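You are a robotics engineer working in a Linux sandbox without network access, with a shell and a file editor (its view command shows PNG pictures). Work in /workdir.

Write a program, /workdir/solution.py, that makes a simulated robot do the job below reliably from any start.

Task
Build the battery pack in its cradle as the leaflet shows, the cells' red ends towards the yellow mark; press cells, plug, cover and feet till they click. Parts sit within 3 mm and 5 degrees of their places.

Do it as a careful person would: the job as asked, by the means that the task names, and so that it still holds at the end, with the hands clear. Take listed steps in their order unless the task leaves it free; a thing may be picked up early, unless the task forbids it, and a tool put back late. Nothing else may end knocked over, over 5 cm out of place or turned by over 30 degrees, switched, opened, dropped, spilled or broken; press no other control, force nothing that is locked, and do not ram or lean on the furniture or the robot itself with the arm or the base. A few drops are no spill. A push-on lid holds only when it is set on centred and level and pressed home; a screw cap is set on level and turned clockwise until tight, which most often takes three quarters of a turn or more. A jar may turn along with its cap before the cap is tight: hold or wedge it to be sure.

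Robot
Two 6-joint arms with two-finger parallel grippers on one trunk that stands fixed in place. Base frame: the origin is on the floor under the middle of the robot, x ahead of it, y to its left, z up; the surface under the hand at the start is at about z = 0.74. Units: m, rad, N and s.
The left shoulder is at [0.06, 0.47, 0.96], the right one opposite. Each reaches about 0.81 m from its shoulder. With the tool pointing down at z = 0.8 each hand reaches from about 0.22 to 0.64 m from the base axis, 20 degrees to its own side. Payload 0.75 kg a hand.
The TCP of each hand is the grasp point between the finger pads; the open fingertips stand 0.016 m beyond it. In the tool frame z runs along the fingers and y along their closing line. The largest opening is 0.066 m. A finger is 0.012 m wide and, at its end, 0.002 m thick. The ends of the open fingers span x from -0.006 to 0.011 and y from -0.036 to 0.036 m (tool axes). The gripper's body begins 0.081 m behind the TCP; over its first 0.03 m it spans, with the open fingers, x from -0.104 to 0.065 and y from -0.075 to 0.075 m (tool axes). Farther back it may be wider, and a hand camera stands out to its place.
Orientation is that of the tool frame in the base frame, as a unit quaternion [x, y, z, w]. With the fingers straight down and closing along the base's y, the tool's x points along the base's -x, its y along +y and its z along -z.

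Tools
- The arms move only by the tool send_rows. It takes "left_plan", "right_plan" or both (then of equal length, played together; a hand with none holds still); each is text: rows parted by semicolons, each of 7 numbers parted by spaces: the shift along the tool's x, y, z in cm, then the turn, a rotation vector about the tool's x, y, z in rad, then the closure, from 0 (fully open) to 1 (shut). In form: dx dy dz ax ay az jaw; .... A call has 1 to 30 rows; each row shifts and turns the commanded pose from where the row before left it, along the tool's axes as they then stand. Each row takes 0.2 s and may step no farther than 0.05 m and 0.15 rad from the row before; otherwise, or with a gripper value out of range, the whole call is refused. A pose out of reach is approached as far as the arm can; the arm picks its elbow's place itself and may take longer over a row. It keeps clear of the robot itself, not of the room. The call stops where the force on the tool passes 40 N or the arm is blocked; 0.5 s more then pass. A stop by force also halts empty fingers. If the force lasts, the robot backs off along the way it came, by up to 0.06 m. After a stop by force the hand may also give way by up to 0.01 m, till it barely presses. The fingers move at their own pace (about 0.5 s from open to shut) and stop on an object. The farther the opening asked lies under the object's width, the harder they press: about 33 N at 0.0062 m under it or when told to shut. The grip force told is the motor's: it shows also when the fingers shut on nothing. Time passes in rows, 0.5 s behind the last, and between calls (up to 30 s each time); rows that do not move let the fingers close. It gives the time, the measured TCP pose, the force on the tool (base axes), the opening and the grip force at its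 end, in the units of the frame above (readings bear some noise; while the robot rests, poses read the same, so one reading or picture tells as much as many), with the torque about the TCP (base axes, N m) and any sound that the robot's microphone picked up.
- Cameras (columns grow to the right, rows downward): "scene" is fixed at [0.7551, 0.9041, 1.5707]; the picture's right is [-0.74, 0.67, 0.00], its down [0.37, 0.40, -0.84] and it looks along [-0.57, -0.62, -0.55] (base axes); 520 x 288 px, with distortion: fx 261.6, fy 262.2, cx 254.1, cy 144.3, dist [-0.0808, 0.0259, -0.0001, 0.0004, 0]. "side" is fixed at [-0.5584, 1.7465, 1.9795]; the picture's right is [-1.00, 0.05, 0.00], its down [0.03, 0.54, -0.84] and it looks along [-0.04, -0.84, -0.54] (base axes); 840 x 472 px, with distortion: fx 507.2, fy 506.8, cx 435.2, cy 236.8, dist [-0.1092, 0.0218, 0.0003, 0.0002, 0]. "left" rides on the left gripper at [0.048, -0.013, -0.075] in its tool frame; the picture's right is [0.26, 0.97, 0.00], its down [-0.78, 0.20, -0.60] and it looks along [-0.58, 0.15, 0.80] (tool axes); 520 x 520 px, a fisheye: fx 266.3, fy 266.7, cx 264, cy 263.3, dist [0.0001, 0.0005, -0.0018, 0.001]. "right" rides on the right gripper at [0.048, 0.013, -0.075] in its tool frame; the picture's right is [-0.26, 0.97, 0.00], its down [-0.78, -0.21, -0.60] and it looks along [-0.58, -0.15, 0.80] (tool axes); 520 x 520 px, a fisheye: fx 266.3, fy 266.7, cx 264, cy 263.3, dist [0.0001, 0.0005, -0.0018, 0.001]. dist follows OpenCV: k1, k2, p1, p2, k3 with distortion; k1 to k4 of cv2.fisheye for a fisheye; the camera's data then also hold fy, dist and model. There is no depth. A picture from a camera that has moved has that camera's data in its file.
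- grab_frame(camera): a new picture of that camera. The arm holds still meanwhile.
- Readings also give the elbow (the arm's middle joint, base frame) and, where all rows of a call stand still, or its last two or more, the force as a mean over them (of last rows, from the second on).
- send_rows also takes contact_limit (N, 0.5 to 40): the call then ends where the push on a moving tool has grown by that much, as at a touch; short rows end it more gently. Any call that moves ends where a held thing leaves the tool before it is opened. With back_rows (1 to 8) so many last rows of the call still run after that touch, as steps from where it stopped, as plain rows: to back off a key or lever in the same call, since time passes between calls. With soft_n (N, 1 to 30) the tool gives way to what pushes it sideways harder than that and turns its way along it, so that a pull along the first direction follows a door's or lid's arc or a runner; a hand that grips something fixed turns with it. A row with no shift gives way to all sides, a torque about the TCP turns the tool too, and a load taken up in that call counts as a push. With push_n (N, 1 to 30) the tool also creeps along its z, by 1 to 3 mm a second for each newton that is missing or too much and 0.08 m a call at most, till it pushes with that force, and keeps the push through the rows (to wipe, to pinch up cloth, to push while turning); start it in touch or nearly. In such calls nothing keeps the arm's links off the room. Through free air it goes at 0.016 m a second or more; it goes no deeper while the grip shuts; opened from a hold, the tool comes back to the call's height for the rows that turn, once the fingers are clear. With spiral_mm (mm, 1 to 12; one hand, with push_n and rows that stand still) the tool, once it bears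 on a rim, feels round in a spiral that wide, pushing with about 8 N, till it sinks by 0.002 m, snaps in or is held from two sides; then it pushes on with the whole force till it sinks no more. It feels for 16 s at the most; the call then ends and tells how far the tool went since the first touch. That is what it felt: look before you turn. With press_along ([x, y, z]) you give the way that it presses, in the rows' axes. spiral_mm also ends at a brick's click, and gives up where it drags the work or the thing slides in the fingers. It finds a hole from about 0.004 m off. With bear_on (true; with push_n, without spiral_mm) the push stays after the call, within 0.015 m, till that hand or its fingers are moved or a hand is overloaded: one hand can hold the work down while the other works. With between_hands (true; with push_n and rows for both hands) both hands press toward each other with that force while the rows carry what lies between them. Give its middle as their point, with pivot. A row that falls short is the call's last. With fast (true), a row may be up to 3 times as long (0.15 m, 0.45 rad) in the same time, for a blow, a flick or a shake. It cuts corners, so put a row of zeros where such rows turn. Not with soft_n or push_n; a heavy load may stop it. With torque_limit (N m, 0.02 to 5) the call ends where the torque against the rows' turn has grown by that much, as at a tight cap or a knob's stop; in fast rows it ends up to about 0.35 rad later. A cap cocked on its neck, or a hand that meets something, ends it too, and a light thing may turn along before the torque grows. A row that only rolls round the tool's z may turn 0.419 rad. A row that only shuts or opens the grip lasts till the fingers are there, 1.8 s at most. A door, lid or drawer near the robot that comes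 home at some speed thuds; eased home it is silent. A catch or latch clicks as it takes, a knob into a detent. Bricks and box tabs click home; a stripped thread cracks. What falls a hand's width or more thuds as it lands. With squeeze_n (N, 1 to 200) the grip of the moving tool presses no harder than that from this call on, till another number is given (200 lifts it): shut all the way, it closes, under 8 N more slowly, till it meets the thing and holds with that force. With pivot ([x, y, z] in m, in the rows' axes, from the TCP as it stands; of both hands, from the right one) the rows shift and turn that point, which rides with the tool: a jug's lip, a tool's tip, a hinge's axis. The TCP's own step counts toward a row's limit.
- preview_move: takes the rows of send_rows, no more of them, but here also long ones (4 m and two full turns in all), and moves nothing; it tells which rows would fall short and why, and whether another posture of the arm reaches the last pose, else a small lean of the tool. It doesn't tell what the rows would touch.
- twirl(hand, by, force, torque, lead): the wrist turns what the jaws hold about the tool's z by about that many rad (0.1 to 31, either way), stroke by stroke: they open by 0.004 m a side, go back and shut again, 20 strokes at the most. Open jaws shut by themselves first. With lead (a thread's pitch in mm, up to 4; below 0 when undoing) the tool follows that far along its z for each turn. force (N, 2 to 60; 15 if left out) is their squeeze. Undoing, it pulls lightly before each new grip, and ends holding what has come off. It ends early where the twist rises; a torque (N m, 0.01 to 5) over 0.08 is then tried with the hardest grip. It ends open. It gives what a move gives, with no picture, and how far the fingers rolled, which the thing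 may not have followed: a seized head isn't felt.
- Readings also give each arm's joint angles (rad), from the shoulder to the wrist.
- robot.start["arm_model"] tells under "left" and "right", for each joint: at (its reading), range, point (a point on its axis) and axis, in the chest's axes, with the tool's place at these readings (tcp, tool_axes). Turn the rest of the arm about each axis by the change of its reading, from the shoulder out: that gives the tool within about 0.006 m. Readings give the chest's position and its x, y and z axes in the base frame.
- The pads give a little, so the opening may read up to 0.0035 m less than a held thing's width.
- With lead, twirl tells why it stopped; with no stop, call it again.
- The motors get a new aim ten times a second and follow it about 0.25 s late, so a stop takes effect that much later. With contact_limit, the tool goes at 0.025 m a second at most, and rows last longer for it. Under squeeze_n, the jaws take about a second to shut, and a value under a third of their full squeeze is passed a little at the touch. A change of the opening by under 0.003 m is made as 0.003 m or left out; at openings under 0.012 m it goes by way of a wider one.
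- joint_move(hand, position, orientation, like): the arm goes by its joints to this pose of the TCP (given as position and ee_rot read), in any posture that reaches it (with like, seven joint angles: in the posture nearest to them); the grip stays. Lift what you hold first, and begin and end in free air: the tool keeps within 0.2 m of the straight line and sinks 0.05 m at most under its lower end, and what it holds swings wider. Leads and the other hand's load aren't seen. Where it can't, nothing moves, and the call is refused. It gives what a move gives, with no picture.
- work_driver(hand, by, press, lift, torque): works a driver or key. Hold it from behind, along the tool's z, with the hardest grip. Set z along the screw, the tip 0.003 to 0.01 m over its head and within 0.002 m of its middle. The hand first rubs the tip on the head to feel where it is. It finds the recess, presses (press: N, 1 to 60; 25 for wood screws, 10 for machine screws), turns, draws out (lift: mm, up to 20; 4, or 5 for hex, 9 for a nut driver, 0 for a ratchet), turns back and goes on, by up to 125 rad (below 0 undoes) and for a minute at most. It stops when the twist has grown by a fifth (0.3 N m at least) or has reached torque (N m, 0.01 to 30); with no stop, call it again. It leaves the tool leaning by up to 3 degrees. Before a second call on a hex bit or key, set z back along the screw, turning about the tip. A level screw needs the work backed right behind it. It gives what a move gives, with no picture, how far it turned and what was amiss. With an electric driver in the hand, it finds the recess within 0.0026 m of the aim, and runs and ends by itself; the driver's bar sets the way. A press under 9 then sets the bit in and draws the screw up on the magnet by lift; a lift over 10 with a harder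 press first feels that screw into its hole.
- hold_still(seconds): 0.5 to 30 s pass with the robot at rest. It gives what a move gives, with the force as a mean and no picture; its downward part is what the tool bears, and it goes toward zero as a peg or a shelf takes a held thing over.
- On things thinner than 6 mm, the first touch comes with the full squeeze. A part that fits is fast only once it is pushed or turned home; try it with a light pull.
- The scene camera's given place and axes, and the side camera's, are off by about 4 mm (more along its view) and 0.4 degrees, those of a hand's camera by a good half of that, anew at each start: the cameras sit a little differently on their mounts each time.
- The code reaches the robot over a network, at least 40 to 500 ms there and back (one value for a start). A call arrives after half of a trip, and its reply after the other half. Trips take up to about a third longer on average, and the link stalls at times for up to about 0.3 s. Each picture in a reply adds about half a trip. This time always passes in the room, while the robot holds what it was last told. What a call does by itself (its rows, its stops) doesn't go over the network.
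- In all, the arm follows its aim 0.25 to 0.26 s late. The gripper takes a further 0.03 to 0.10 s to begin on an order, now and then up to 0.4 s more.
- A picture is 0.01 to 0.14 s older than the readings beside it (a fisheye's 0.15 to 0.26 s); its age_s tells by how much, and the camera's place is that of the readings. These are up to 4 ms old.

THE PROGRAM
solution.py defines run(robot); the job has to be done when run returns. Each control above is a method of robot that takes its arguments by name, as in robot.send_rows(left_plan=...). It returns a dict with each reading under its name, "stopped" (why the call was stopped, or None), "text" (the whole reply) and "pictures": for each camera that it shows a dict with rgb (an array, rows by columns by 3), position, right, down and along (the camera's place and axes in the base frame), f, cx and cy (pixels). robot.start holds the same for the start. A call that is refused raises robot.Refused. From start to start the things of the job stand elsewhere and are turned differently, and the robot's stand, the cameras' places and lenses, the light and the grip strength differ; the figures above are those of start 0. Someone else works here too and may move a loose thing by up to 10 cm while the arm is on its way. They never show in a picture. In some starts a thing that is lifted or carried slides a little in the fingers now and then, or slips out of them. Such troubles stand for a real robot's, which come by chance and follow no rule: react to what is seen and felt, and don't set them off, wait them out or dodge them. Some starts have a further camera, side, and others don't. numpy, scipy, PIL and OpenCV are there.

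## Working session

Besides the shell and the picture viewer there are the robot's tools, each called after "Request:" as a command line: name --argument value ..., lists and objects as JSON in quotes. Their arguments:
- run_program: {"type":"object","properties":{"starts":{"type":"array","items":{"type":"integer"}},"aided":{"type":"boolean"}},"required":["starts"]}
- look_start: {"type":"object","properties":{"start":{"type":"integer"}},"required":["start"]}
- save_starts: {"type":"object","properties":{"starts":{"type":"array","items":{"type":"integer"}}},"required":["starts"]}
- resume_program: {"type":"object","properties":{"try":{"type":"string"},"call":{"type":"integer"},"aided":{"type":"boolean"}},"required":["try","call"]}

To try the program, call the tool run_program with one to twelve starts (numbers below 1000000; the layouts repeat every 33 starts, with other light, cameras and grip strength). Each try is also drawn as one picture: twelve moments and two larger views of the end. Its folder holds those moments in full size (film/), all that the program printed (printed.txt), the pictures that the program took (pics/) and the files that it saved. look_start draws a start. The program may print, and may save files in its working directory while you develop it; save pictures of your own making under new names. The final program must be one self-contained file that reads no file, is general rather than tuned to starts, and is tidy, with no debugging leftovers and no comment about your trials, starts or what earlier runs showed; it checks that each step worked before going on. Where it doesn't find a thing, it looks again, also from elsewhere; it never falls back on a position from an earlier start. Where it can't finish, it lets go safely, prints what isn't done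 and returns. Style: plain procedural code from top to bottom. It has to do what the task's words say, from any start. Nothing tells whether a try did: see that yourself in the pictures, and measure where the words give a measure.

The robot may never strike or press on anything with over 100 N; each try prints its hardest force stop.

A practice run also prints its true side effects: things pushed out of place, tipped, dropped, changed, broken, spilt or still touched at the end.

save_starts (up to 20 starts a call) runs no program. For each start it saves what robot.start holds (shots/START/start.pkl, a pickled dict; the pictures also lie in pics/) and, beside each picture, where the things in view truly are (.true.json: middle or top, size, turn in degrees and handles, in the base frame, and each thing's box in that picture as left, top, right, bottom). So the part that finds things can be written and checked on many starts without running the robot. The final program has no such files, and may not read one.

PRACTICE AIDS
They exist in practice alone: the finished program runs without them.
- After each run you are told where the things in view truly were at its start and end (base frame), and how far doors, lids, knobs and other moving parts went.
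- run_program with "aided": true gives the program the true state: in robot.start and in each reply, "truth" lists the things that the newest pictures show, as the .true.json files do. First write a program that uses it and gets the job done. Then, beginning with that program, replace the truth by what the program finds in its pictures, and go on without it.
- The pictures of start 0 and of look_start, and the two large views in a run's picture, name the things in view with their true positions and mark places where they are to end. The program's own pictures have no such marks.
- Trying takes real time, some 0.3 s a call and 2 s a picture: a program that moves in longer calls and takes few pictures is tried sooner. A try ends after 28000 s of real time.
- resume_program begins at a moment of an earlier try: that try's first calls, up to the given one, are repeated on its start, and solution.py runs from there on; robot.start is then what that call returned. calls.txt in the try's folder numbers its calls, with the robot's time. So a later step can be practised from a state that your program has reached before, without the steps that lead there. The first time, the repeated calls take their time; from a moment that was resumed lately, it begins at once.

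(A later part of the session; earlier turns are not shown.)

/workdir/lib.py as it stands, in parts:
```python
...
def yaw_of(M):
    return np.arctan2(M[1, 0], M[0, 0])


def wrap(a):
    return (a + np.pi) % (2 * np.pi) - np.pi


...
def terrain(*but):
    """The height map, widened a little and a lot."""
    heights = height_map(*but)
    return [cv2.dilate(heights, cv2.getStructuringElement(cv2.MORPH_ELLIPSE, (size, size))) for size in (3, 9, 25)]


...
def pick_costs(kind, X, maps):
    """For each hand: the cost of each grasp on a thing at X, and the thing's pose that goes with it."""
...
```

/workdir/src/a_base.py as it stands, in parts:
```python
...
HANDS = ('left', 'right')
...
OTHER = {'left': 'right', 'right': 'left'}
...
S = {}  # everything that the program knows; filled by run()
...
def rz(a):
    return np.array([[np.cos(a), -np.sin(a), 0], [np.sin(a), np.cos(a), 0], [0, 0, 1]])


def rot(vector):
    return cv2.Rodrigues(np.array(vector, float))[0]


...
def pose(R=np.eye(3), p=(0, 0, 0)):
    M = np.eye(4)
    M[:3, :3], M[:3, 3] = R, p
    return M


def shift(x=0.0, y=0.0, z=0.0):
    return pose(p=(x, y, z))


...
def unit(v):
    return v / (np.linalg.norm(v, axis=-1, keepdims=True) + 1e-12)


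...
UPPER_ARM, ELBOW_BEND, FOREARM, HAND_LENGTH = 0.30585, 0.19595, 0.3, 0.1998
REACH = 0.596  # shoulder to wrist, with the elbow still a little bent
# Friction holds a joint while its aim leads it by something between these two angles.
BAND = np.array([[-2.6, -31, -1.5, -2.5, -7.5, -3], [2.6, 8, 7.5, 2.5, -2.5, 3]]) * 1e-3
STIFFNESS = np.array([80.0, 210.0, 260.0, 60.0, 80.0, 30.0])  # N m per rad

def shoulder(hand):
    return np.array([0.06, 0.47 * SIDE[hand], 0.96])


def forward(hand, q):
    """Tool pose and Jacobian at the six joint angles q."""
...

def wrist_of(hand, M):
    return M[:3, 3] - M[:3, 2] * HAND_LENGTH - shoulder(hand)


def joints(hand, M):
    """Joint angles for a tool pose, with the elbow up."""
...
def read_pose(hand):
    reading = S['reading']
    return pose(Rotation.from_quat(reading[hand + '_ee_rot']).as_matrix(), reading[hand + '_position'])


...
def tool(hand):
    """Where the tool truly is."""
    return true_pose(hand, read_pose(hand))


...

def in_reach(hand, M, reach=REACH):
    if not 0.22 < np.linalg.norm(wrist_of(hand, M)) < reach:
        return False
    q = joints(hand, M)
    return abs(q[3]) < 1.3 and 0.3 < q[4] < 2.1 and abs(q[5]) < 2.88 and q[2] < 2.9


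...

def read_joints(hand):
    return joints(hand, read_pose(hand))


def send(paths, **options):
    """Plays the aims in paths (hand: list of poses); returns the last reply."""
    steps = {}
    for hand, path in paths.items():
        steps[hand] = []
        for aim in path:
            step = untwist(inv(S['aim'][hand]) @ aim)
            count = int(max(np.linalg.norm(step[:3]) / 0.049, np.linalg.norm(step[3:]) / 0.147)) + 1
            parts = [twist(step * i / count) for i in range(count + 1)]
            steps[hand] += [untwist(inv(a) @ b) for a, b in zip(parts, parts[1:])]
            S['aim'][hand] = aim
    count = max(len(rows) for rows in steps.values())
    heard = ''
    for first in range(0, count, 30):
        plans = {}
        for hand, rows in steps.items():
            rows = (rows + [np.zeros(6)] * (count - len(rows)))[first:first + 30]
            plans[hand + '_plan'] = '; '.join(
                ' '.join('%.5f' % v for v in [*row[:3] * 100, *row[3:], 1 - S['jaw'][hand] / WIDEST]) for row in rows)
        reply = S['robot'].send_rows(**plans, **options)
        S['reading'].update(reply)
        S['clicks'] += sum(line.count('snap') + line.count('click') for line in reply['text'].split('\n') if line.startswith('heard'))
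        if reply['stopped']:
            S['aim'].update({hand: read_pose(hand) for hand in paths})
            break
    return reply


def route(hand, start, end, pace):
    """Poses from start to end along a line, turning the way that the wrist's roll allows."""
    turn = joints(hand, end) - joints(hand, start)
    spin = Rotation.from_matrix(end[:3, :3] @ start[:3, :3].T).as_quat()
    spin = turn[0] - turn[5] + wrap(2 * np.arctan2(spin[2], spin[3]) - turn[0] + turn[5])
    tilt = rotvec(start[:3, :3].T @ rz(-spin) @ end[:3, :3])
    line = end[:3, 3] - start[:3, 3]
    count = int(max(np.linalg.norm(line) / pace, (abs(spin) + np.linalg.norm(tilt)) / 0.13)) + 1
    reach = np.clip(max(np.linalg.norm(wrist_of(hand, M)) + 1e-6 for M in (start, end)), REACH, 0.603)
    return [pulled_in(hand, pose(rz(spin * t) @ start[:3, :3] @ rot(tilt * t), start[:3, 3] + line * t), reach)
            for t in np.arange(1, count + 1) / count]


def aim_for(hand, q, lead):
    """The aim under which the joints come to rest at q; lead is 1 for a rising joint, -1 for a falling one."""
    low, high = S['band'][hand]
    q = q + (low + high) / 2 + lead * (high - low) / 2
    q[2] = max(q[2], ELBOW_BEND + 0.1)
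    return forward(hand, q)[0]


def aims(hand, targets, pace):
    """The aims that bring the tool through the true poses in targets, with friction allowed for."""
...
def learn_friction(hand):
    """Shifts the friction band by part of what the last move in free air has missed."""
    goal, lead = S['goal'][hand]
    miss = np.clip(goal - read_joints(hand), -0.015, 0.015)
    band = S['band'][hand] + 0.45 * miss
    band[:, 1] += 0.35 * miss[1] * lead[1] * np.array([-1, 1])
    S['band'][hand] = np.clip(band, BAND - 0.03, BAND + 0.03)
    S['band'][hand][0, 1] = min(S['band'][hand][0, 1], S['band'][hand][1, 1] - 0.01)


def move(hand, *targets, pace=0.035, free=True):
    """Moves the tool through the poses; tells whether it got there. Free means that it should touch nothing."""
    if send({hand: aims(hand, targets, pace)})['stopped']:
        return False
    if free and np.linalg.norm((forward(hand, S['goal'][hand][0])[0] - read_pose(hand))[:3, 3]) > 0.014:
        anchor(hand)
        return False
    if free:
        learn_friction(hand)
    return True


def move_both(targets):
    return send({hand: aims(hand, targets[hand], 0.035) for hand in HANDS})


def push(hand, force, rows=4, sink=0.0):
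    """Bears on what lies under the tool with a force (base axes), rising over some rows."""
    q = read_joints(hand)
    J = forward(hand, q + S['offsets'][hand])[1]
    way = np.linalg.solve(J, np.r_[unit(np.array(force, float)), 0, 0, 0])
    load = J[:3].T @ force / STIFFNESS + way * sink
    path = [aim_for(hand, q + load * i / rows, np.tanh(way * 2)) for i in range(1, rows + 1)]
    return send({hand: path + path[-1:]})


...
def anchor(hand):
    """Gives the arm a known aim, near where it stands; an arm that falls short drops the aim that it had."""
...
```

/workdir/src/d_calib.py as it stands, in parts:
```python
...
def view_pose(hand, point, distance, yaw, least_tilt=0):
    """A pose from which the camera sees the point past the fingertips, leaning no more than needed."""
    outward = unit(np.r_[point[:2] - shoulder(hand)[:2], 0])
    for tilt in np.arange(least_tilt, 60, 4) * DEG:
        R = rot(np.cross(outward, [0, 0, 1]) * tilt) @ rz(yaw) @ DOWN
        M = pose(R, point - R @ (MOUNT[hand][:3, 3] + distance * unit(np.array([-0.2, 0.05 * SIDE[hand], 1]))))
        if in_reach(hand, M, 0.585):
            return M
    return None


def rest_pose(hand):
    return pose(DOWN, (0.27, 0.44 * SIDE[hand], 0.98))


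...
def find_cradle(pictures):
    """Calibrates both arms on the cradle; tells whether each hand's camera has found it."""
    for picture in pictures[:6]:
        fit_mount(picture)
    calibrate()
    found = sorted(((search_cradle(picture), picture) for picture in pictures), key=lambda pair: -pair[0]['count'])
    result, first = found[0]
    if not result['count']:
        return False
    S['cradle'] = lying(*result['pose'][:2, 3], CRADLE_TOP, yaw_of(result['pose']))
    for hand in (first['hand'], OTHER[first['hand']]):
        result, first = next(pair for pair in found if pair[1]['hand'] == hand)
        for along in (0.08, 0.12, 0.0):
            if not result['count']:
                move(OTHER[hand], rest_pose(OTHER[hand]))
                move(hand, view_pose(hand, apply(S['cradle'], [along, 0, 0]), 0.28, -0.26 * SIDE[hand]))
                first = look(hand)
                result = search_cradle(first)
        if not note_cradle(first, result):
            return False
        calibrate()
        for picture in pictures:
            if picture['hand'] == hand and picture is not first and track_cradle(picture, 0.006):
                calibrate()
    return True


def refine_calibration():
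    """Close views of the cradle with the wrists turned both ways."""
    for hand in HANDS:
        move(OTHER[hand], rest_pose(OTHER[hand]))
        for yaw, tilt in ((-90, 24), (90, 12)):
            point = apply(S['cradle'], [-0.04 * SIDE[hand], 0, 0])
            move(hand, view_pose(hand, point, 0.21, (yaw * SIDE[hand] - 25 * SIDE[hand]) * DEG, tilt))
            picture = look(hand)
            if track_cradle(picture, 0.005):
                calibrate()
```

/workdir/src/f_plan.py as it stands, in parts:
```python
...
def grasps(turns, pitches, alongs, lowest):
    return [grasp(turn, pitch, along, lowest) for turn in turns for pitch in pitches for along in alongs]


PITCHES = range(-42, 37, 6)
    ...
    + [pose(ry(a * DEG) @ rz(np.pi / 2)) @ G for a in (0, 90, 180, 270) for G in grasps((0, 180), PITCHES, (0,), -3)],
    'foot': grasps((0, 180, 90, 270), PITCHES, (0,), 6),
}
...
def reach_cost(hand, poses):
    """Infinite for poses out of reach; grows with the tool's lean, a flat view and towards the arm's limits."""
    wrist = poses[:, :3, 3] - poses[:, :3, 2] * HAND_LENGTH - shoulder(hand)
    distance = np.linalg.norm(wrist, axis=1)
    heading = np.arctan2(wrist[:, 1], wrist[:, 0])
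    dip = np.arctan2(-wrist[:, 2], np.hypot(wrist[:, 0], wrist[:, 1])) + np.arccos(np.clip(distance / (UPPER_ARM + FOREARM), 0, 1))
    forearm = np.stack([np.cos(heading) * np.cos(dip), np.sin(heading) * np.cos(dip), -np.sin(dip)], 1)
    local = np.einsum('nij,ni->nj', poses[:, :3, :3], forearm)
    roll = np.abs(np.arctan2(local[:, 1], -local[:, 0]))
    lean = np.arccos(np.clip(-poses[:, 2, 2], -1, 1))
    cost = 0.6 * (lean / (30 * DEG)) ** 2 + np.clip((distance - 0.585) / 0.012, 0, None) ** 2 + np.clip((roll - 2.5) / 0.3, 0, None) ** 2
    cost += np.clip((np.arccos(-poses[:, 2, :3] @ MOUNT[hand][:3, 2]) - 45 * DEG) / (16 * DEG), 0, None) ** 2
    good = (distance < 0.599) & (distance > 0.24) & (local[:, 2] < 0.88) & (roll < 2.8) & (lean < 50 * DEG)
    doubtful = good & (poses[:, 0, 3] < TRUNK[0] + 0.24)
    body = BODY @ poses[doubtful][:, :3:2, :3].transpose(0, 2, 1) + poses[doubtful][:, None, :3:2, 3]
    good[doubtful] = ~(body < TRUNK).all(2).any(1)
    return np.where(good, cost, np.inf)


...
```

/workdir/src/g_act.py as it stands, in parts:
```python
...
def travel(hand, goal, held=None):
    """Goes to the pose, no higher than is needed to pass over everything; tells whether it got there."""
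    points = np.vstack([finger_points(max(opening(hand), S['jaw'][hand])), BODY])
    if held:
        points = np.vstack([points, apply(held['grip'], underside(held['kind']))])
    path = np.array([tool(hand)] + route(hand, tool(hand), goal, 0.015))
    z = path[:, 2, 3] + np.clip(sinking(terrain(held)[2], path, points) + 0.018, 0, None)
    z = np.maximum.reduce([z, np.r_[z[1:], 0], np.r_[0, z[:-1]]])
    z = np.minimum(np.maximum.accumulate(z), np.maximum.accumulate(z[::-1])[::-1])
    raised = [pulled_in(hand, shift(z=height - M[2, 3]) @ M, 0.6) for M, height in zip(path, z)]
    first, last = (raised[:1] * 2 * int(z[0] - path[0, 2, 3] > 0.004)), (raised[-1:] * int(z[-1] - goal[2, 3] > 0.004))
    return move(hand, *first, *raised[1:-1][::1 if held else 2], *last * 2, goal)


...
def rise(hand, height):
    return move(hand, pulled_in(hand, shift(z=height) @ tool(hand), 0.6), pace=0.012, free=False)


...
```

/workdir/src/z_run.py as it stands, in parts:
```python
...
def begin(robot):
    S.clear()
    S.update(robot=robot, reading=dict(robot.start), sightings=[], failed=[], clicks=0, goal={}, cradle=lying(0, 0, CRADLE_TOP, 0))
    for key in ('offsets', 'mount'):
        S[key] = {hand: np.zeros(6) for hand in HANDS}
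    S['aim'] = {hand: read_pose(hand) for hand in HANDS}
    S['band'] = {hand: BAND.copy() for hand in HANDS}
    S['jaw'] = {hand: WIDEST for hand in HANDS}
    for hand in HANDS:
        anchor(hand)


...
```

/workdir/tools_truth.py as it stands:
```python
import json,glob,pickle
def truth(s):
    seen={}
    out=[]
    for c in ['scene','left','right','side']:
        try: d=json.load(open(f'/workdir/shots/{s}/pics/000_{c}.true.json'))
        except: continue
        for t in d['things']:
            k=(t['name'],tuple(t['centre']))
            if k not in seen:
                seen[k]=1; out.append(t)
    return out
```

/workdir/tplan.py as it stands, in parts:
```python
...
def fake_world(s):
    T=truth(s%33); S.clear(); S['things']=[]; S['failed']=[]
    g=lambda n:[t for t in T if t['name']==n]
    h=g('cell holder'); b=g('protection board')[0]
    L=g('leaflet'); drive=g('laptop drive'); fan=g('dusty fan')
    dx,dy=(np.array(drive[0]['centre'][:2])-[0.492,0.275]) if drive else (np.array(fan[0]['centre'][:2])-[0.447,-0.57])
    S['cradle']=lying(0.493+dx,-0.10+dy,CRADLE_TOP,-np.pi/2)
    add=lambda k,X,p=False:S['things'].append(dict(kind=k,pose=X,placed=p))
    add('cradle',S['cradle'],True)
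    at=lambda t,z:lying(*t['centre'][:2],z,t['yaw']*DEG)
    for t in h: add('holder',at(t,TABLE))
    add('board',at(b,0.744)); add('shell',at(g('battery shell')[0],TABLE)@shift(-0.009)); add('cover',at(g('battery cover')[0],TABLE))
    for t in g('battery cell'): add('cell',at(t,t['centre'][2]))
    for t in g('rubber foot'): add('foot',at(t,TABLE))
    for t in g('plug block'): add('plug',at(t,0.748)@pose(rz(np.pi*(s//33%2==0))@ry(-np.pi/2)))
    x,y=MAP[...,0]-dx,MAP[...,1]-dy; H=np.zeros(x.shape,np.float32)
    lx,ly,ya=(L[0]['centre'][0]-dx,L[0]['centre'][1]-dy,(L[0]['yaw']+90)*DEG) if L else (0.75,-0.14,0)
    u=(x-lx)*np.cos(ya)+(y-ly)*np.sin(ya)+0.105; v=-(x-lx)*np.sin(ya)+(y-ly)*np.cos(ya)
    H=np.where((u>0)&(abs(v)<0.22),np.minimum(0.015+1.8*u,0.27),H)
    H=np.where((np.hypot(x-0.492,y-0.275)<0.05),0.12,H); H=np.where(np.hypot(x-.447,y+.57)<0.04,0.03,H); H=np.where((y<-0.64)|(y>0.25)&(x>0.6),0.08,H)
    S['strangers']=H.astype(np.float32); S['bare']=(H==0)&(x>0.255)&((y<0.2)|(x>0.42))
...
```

```bash
cd /workdir && cp -r src bak/src_ctx4 && python3 - <<'E'
import re
def sub(path, old, new, count=1):
    s=open(path).read()
    assert s.count(old)>=1, (path, old)
    assert count!=1 or s.count(old)==1, (path, old, s.count(old))
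    open(path,'w').write(s.replace(old,new))
A='src/a_base.py'
sub(A,'''REACH = 0.596  # shoulder to wrist, with the elbow still a little bent
# Friction holds a joint while its aim leads it by something between these two angles.
BAND = np.array([[-2.6, -31, -1.5, -2.5, -7.5, -3], [2.6, 8, 7.5, 2.5, -2.5, 3]]) * 1e-3
''','''REACH = 0.602  # shoulder to wrist, with the elbow still a little bent
SHOULDER_STOP = 1.22
# Friction holds a joint while its aim leads it by something between these two angles.
BAND = np.array([[-2.6, -41, -8, -2.5, -5, -3], [2.6, -5, 2, 2.5, 0, 3]]) * 1e-3
SAG = np.array([-0.08, -0.035])  # how these change for the shoulder, per m that the wrist is farther out than 0.5 m
''')
sub(A,'''def wrist_of(hand, M):
    return M[:3, 3] - M[:3, 2] * HAND_LENGTH - shoulder(hand)
''','''def wrist_of(hand, poses):
    return poses[..., :3, 3] - poses[..., :3, 2] * HAND_LENGTH - shoulder(hand)
''')
s=open(A).read()
a=s.index('def in_reach'); b=s.index('def read_joints')
s=s[:a]+'''def slack(hand, poses):
    """How much farther out the wrist could go before the arm is stretched or the shoulder nears its stop."""
    x, y, z = np.moveaxis(wrist_of(hand, poses), -1, 0)
    lean = SHOULDER_STOP - 0.02 + ELBOW_BEND + S['offsets'][hand][1]
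    drop = np.clip(UPPER_ARM * np.cos(lean) - z, 0, FOREARM)
    return np.minimum(np.sqrt(np.maximum(REACH ** 2 - z ** 2, 0.01)),
                      UPPER_ARM * np.sin(lean) + np.sqrt(FOREARM ** 2 - drop ** 2)) - np.hypot(x, y)


def in_reach(hand, M):
    q = joints(hand, M)
    return slack(hand, M) > 0.017 and abs(q[3]) < 1.3 and 0.3 < q[4] < 2.1 and abs(q[5]) < 2.88 and q[2] < 2.6


def pulled_in(hand, M, margin=0.002):
    """The pose, drawn towards the shoulder as far as is needed to leave that much slack."""
    return shift(*unit(wrist_of(hand, M)[:2]) * min(slack(hand, M) - margin, 0)) @ M


'''+s[b:]
open(A,'w').write(s)
sub(A,'''        if reply['stopped']:
            S['aim'].update''','''        if reply['stopped']:
            S['slipped'] |= 'left the tool' in reply['stopped']
            S['aim'].update''')
sub(A,'''    reach = np.clip(max(np.linalg.norm(wrist_of(hand, M)) + 1e-6 for M in (start, end)), REACH, 0.603)
    return [pulled_in(hand, pose(rz(spin * t) @ start[:3, :3] @ rot(tilt * t), start[:3, 3] + line * t), reach)
''','''    margin = np.clip(min(slack(hand, start), slack(hand, end)), -0.001, 0.006)
    return [pulled_in(hand, pose(rz(spin * t) @ start[:3, :3] @ rot(tilt * t), start[:3, 3] + line * t), margin)
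''')
sub(A,'''def aim_for(hand, q, lead):
    """The aim under which the joints come to rest at q; lead is 1 for a rising joint, -1 for a falling one."""
    low, high = S['band'][hand]
    q = q + (low + high) / 2 + lead * (high - low) / 2
    q[2] = max(q[2], ELBOW_BEND + 0.1)
''','''def band_at(hand, q):
    band = S['band'][hand].copy()
    band[:, 1] += SAG * (UPPER_ARM * np.sin(q[1] + ELBOW_BEND) + FOREARM * np.sin(q[1] + q[2]) - 0.5)
    return band


def aim_for(hand, q, lead):
    """The aim under which the joints come to rest at q; lead is 1 for a rising joint, -1 for a falling one."""
    low, high = band_at(hand, q)
    q = q + (low + high) / 2 + lead * (high - low) / 2
    q[1], q[2] = min(q[1], SHOULDER_STOP - 0.008), max(q[2], ELBOW_BEND + 0.1)
''')
sub(A,'''    low, high = S['band'][hand]
    lead = np.clip(''','''    low, high = band_at(hand, now)
    lead = np.clip(''')
sub(A,'''S['band'][hand][1, 1] - 0.01)''','''S['band'][hand][1, 1] - 0.02)''')
s=open(A).read()
a=s.index('def move(hand'); b=s.index('def push(')
s=s[:a]+'''def move(hand, *targets, pace=0.035, free=True):
    """Moves the tool through the poses; tells whether it was not stopped. Free means that it should touch nothing."""
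    if send({hand: aims(hand, targets, pace)})['stopped']:
        return False
    if free and np.linalg.norm((forward(hand, S['goal'][hand][0])[0] - read_pose(hand))[:3, 3]) > 0.022:
        anchor(hand)
        return not send({hand: aims(hand, targets[-1:], pace)})['stopped']
    if free:
        learn_friction(hand)
    return True


def move_both(targets):
    if not send({hand: aims(hand, targets[hand], 0.035) for hand in HANDS})['stopped']:
        for hand in HANDS:
            learn_friction(hand)


'''+s[b:]
open(A,'w').write(s)

D='src/d_calib.py'
sub(D,'if in_reach(hand, M, 0.585):','if in_reach(hand, M):')
sub(D,'''def rest_pose(hand):''','''def swoop(hand, goal):
    """Goes to the pose by way of a safe height, for use while the bench is not yet mapped."""
    high = lambda M: pulled_in(hand, shift(z=max(0.94 - M[2, 3], 0)) @ M, 0.006)
    move(hand, high(tool(hand)), high(goal), goal)


def rest_pose(hand):''')
sub(D,'''                move(OTHER[hand], rest_pose(OTHER[hand]))
                move(hand, view_pose(''','''                swoop(OTHER[hand], rest_pose(OTHER[hand]))
                swoop(hand, view_pose(''')
sub(D,'''        move(OTHER[hand], rest_pose(OTHER[hand]))
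        for yaw''','''        swoop(OTHER[hand], rest_pose(OTHER[hand]))
        for yaw''')
sub(D,'''            move(hand, view_pose(hand, point, 0.21''','''            swoop(hand, view_pose(hand, point, 0.21''')

F='src/f_plan.py'
sub(F,'''    wrist = poses[:, :3, 3] - poses[:, :3, 2] * HAND_LENGTH - shoulder(hand)
''','''    wrist, room = wrist_of(hand, poses), slack(hand, poses)
''')
sub(F,'np.clip((distance - 0.585) / 0.012, 0, None) ** 2','np.clip((0.016 - room) / 0.009, 0, None) ** 2')
sub(F,'good = (distance < 0.599) & (distance','good = (room > 0.003) & (distance')
sub(F,"grasps((0, 180, 90, 270), PITCHES, (0,), 6)","grasps((0, 180, 90, 270), PITCHES, (0,), 7)")
G='src/g_act.py'
sub(G,"shift(z=height - M[2, 3]) @ M, 0.6)","shift(z=height - M[2, 3]) @ M)")
sub(G,"shift(z=height) @ tool(hand), 0.6)","shift(z=height) @ tool(hand))")
sub('src/z_run.py',"clicks=0, goal","clicks=0, slipped=False, goal")
sub('tplan.py',"S['failed']=[]","S['failed']=[]; S['offsets']={h:np.zeros(6) for h in HANDS}")
E
./build.sh && (./py tplan.py $(seq 0 16) > v/p1.txt & ./py tplan.py $(seq 17 32) > v/p2.txt; wait; cat v/p1.txt v/p2.txt | cut -c1-330)
```

```text
0 [ 49. -10.] ce>R1(0,0) ce>R2(0,0) ce>R2(13,6) sh>L6(0,0) sh:L4(29,29) ce:R0(0,0) ce:R0(6,9) ce:R1(6,21) ce:R0(0,0) ce:R0(11,0) ce:R3(21,18) bo:R2(0,0) pl>R5(30,42) pl:R0(0,0) co:R0(0,0) fo:R0(0,0) fo:R1(18,18) 12
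1 [49.  5.] ce>L2(0,11) ce>L3(24,0) ce>L2(11,11) sh:L2(11,11) ce:L0(0,7) ce:R0(6,15) ce:L0(6,9) ce:L0(0,0) ce:L0(11,0) ce:R1(11,11) bo:L2(6,6) pl>R5(30,42) pl:R0(6,6) co:R2(29,29) fo:R1(18,18) fo>R4(29,29) fo:L1(24,24) 10
2 [49.  5.] ce>L1(0,0) ce>L2(18,18) ce>L2(11,16) sh:L1(11,11) ce:L0(0,7) ce:L0(6,9) ce:R0(13,15) ce:L0(0,0) ce:L0(0,0) ce:L3(21,19) bo:L2(6,6) pl>R5(30,42) pl:R0(6,6) co:R3(18,18) fo:R1(18,18) fo>R2(0,0) fo:L0(11,11) 10
3 [ 54. -10.] ce>R2(6,6) sh>L14(0,0) sh:R10(36,36) ce:R0(0,14) ce:R0(11,0) ce:R2(21,27) ce:R0(11,0) ce:R4(32,29) ce>L2(16,11) ce:R0(16,11) bo:R2(11,11) pl>R5(30,42) pl:R0(0,0) co:R0(11,11) fo:R0(0,0) fo>R4(18,18) fo:R2(36,36) 9
4 [49.  5.] ce>L2(6,6) ce>L2(11,0) sh:L0(6,6) ce:L0(0,7) ce:R0(6,15) ce:L0(6,9) ce:L0(0,0) ce:L0(6,6) ce>R5(37,37) ce:R1(11,11) bo:L2(6,6) pl>R5(30,42) pl:R0(6,6) co:R2(29,29) fo:R1(18,18) fo>R4(29,29) fo:L1(24,24) 10
5 [ 49. -10.] ce>R1(0,0) ce>R2(24,6) sh>L6(0,0) sh:L4(29,29) ce:R0(0,0) ce:R0(6,9) ce:R1(11,18) ce:R0(0,0) ce:R0(0,0) ce:R2(16,11) bo:R2(0,0) pl>R5(30,42) pl:R0(0,0) co:R0(0,0) fo:R0(0,0) 8
6 [49. -0.] ce>L6(21,21) ce>R6(32,29) sh:L1(18,18) ce:R0(6,9) ce:R1(11,18) ce:L0(13,9) ce:L0(0,0) ce:L1(16,11) ce>R3(26,11) ce:R0(0,0) bo:L3(18,18) pl>R5(30,42) pl:R0(0,0) co:R1(18,18) fo:R0(6,6) fo>R2(6,6) fo:L0(6,6) 11
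7 [49. -5.] ce>R2(26,11) ce>R2(0,11) ce>R2(6,6) ce>R3(26,24) sh:L3(36,36) ce:R0(6,9) ce:L0(6,15) ce:R0(6,9) ce:R0(6,6) ce:R0(0,0) ce:R3(32,29) bo:R2(11,11) pl>R5(30,42) pl:R0(0,0) co:R0(11,11) fo:R0(0,0) fo:R2(29,29) 12
8 [49.  5.] ce>L2(0,0) ce>L1(0,11) ce>L3(26,24) ce>L3(24,0) sh:L0(6,6) ce:L0(0,7) ce:L0(6,9) ce:R1(6,15) ce:L0(6,6) ce:L0(6,6) ce:L2(26,24) bo:L2(6,6) pl>R17(29,29) pl>R5(30,42) pl:R0(6,6) co:R2(29,29) fo:R1(18,18) fo>R2(0,0) fo:L1(24,24) 17
9 [44. 10.] ce>L1(0,0) sh:L0(0,0) ce:L0(0,0) ce:L0(6,9) ce:L0(6,6) ce:L0(0,0) ce:R2(16,11) ce:L5(36,0) bo:L2(0,0) pl>R5(30,42) pl:R0(6,6) co:R2(29,29) fo:L0(0,0) 5
10 [44.  5.] ce>L1(0,0) ce>R2(0,0) sh:L0(0,0) ce:L0(0,0) ce:R0(6,9) ce:L0(6,9) ce:L0(0,0) ce:R0(6,6) ce:L2(26,11) bo:L2(0,0) pl>R5(30,42) pl:R0(0,0) co:R1(18,18) fo:R0(6,6) fo>R2(11,11) fo:L1(24,24) 9
11 [54. -5.] ce>R3(6,6) ce>L4(6,6) ce>R4(21,21) ce>R4(33,24) sh:L6(29,29) ce:R1(6,21) ce:R0(6,9) ce:L1(11,24) ce:R0(0,0) ce:R2(16,13) ce>R6(16,26) ce:L2(24,24) bo:R5(24,24) pl>R5(30,42) pl:R0(6,6) co:R1(18,18) fo:R0(6,6) fo>R3(0,0) fo:L2(29,29) 15
12 [44. -0.] ce>R2(0,0) ce>R2(11,0) ce>R2(16,16) sh:L0(6,6) ce:L0(6,9) ce:R0(6,9) ce:L1(24,0) ce:R0(0,0) ce:R0(6,6) ce:R3(32,29) bo:L2(0,0) pl>R12(0,0) pl>R5(30,42) pl:R0(0,0) co:R0(6,6) fo:R0(0,0) fo:R2(29,29) 10
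13 [54. -5.] ce>R10(11,0) ce>R10(11,0) ce>R13(18,21) sh>L8(11,11) sh:L6(36,36) ce:R1(6,21) ce:R0(6,9) ce:L1(11,24) ce:R0(0,0) ce:R2(11,13) cell:FAIL bo:R5(24,24) pl>R5(30,42) pl:R0(0,0) co:R2(11,11) fo:R0(6,6) fo>R4(24,24) fo:L1(24,24) 13
14 [49. -0.] ce>R2(0,0) ce>R2(0,0) ce>R3(16,11) sh:L1(18,18) ce:R0(6,9) ce:R1(11,18) ce:L1(24,7) ce:R0(0,0) ce:R2(18,18) ce>R3(18,29) ce:L0(0,0) bo:L3(18,18) pl>R5(30,42) pl:R0(0,0) co:R2(18,18) fo:R0(6,6) fo>R41(11,11) fo>R4(29,29) fo:L0(0,0) 15
15 [49. -5.] ce>R8(13,6) ce>L3(24,6) sh:L3(11,11) ce:R0(6,9) ce:L0(6,15) ce:R0(6,9) ce:R0(6,6) ce:L0(11,11) ce:R0(6,6) bo:R2(11,11) pl>R12(18,18) pl>R5(30,42) pl:R0(0,0) co:R0(11,11) fo:R0(0,0) fo:R3(29,29) 9
16 [49. -0.] ce>R2(0,0) ce>R2(13,6) sh:L1(11,11) ce:R0(6,9) ce:L0(11,18) ce:L0(0,7) ce:R0(0,0) ce:R2(18,18) ce:L3(16,13) bo:L3(18,18) pl>R5(30,42) pl:R0(0,0) co:R1(18,18) fo:R0(6,6) fo>R2(6,6) fo:L0(0,0) 9
17 [49.  5.] ce>R3(11,0) sh:L0(6,6) ce:L0(0,7) ce:R0(6,15) ce:L0(0,0) ce:R1(11,11) ce:L1(16,11) ce>R3(29,32) ce:L0(0,0) bo:L2(6,6) pl>R5(30,42) pl:R0(6,6) co:R2(29,29) fo:R1(18,18) 10
18 [54. -0.] ce>L3(11,11) sh>L4(0,0) sh:L2(29,29) ce:L0(6,15) ce:R0(11,18) ce:L1(18,27) ce:R2(13,9) ce:L3(6,15) ce>R6(16,11) ce:R4(36,36) bo:L6(36,36) pl>R5(42,30) pl:R0(11,11) co:R6(18,18) fo:R1(18,18) fo>R11(0,0) fo:L9(36,36) 12
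19 [ 49. -10.] ce>R1(0,0) ce>R1(0,0) sh>L6(0,0) sh:L4(36,36) ce:R0(0,0) ce:R0(6,9) ce:L1(11,24) ce:R0(0,0) ce:R0(11,0) ce>R4(18,18) ce:R2(16,11) bo:R2(0,0) pl>R7(42,30) pl:R0(0,0) co:R0(0,0) fo:R0(0,0) fo:R1(18,18) 11
20 [ 49. -10.] ce>R5(0,0) ce>R5(6,6) ce>R2(11,11) sh:L5(36,36) ce:R0(0,0) ce:R0(0,0) ce:R1(11,18) ce:R0(6,6) ce:R0(0,0) ce:R2(13,9) bo:R2(0,0) pl>R5(30,42) pl:R0(0,0) co:R0(0,0) fo:R0(0,0) fo:R1(18,18) 10
21 [49. -5.] ce>R2(0,0) ce>R1(6,13) ce>R4(32,29) sh:L2(24,24) ce:R0(6,9) ce:L0(6,15) ce:R0(6,9) ce:R0(6,6) ce:R0(0,0) ce:R3(32,29) bo:R2(11,11) pl>R13(11,11) pl>R5(30,42) pl:R0(0,0) co:R0(11,11) fo:R0(0,0) fo:R2(29,29) 12
22 [49. -0.] ce>L2(6,6) sh:L2(6,6) ce:L0(11,18) ce:L0(6,9) ce:R0(6,9) ce:R0(0,0) ce:L0(11,0) ce:L8(37,36) bo:L3(18,18) pl>R13(11,11) pl>R5(30,42) pl:R0(0,0) co:R1(18,18) fo:R0(6,6) fo>R3(18,18) fo:L0(0,0) 12
23 [49. -0.] ce>L2(6,6) ce>R2(11,0) sh:L1(11,11) ce:R0(6,9) ce:L0(11,18) ce:L0(6,9) ce:L0(0,0) ce:L1(11,11) ce:L12(29,22) bo:L3(18,18) pl>R5(30,42) pl:R0(0,0) co:R1(18,18) fo:R0(6,6) fo>R4(0,0) fo:L2(36,36) 11
24 [54. -0.] ce>L3(11,0) ce>R3(16,11) sh>L4(6,6) sh:L2(29,29) ce:L0(6,15) ce:R0(11,18) ce:L1(18,27) ce:R2(6,9) ce>L5(29,29) ce:L0(11,11) ce:R9(32,30) bo:L6(36,36) pl>R12(0,0) pl>R5(30,42) pl:R0(11,11) co>R4(0,0) co:R3(24,24) fo:R1(18,18) fo>R3(24,24) fo:L0(11,11) 15
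25 [49. -5.] ce>R2(0,0) ce>L2(0,0) ce>R2(13,6) sh:L2(24,24) ce:R0(6,9) ce:L0(6,15) ce:R0(6,9) ce:R0(6,6) ce:R0(11,0) ce:R3(29,29) bo:R2(11,11) pl>R9(24,48) pl:R0(0,0) co:R0(11,11) fo:R0(0,0) fo:L6(29,29) 10
26 [49. 10.] sh:L0(0,0) ce:L0(0,0) ce:L0(0,0) ce:L0(6,15) ce:L0(0,0) ce:R3(29,29) ce>R2(0,0) ce:L0(13,6) bo:L2(0,0) pl>R6(30,42) pl:R1(18,18) co:R5(36,36) fo:L0(0,0) fo:R2(29,29) 5
27 [54. 10.] ce>L1(6,6) ce>L2(13,13) sh:L0(6,6) ce:L0(6,9) ce:L0(0,0) ce:L1(16,24) ce:L3(24,24) ce>R2(0,0) ce:L0(13,6) ce:L7(37,11) bo:L2(6,6) pl:R14(48,42) co>R4(11,11) co:L2(29,29) fo>R2(0,0) fo:L0(11,11) fo>R2(0,0) fo:L1(29,29) 14
28 [49. 10.] ce>L6(0,0) ce>L6(0,11) ce>L2(0,0) sh:L0(0,0) ce:L0(0,0) ce:L0(6,9) ce:L1(16,13) ce:L0(11,0) ce:L2(21,18) ce:R5(37,29) bo:L2(0,0) pl>R6(30,42) pl:R1(18,18) co>R5(0,0) co:L3(36,36) fo:L0(11,11) fo:L2(29,29) 12
29 [49.  5.] ce>L1(0,0) sh:L0(6,6) ce:L0(0,7) ce:R0(6,15) ce:L0(6,9) ce:R1(11,11) ce:L1(16,11) ce:L1(24,0) bo:L2(6,6) pl>R17(29,29) pl>R5(30,42) pl:R0(6,6) co:R2(29,29) fo:R1(18,18) fo>R4(24,24) fo:L1(18,18) 8
30 [54. -5.] ce>R16(24,0) sh>L7(0,0) sh:L6(29,29) ce:R1(6,21) ce:R0(6,9) ce:L1(21,22) ce:R0(0,0) ce:L3(24,24) ce:R17(26,13) bo:R5(24,24) pl>R5(30,42) pl:R0(0,0) co:R2(18,18) fo:R0(6,6) fo>R6(36,36) fo:L1(29,29) 10
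31 [ 44. -10.] ce>R1(0,0) ce>R1(0,0) sh:L2(18,18) ce:R0(0,0) ce:R0(6,9) ce:R0(6,9) ce:R0(0,0) ce:R0(11,0) ce:L0(11,11) bo:R2(0,0) pl>R6(36,36) pl:R0(0,0) co:R0(0,0) fo:R0(0,0) fo:R0(6,6) 8
32 [49. -5.] ce>R1(11,0) ce>L3(16,11) sh>L3(0,0) sh:L2(24,24) ce:R0(6,9) ce:R0(6,9) ce:L0(13,15) ce:R0(6,6) ce:L0(11,11) ce:R5(29,18) bo:R2(11,11) pl>R12(6,6) pl>R5(30,42) pl:R0(0,0) co:R0(11,11) fo:R0(0,0) fo:R2(29,29) 8
```

```bash
cd /workdir && cat > t1.py <<'E'
import sys
sys.argv=sys.argv[:1]
exec(open('tplan.py').read())
for s in range(33):
    fake_world(s)
    for t in S['things']:
        if t['kind'] in ('cradle','holder'): continue
        pk=pick_costs(t['kind'],t['pose'],terrain(t))
        c=min(pk[h][0].min() for h in HANDS)
        if c>5 and not (t['kind']=='shell'):
            h=min(HANDS,key=lambda h:np.linalg.norm(t['pose'][:2,3]-shoulder(h)[:2]))
            v=t['pose'][:2,3]-shoulder(h)[:2]
            free=min(pick_costs(t['kind'],t['pose'],None)[h][0].min() for h in HANDS)
            print(s,t['kind'],(t['pose'][:3,3]*1000).round(),'cost %.1f free %.1f'%(c,free),h,'r %.3f'%np.linalg.norm(v),'axis-radial',int(np.degrees(wrap(yaw_of(t['pose']@pose(rz(np.pi/2)))-np.pi/2-np.arctan2(v[1],v[0])))))
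E
./py t1.py
```

```text
13 cell [630.  35. 749.] cost inf free inf left r 0.717 axis-radial -80
30 cell [ 709. -300.  749.] cost 15.1 free 0.9 right r 0.671 axis-radial 94
```

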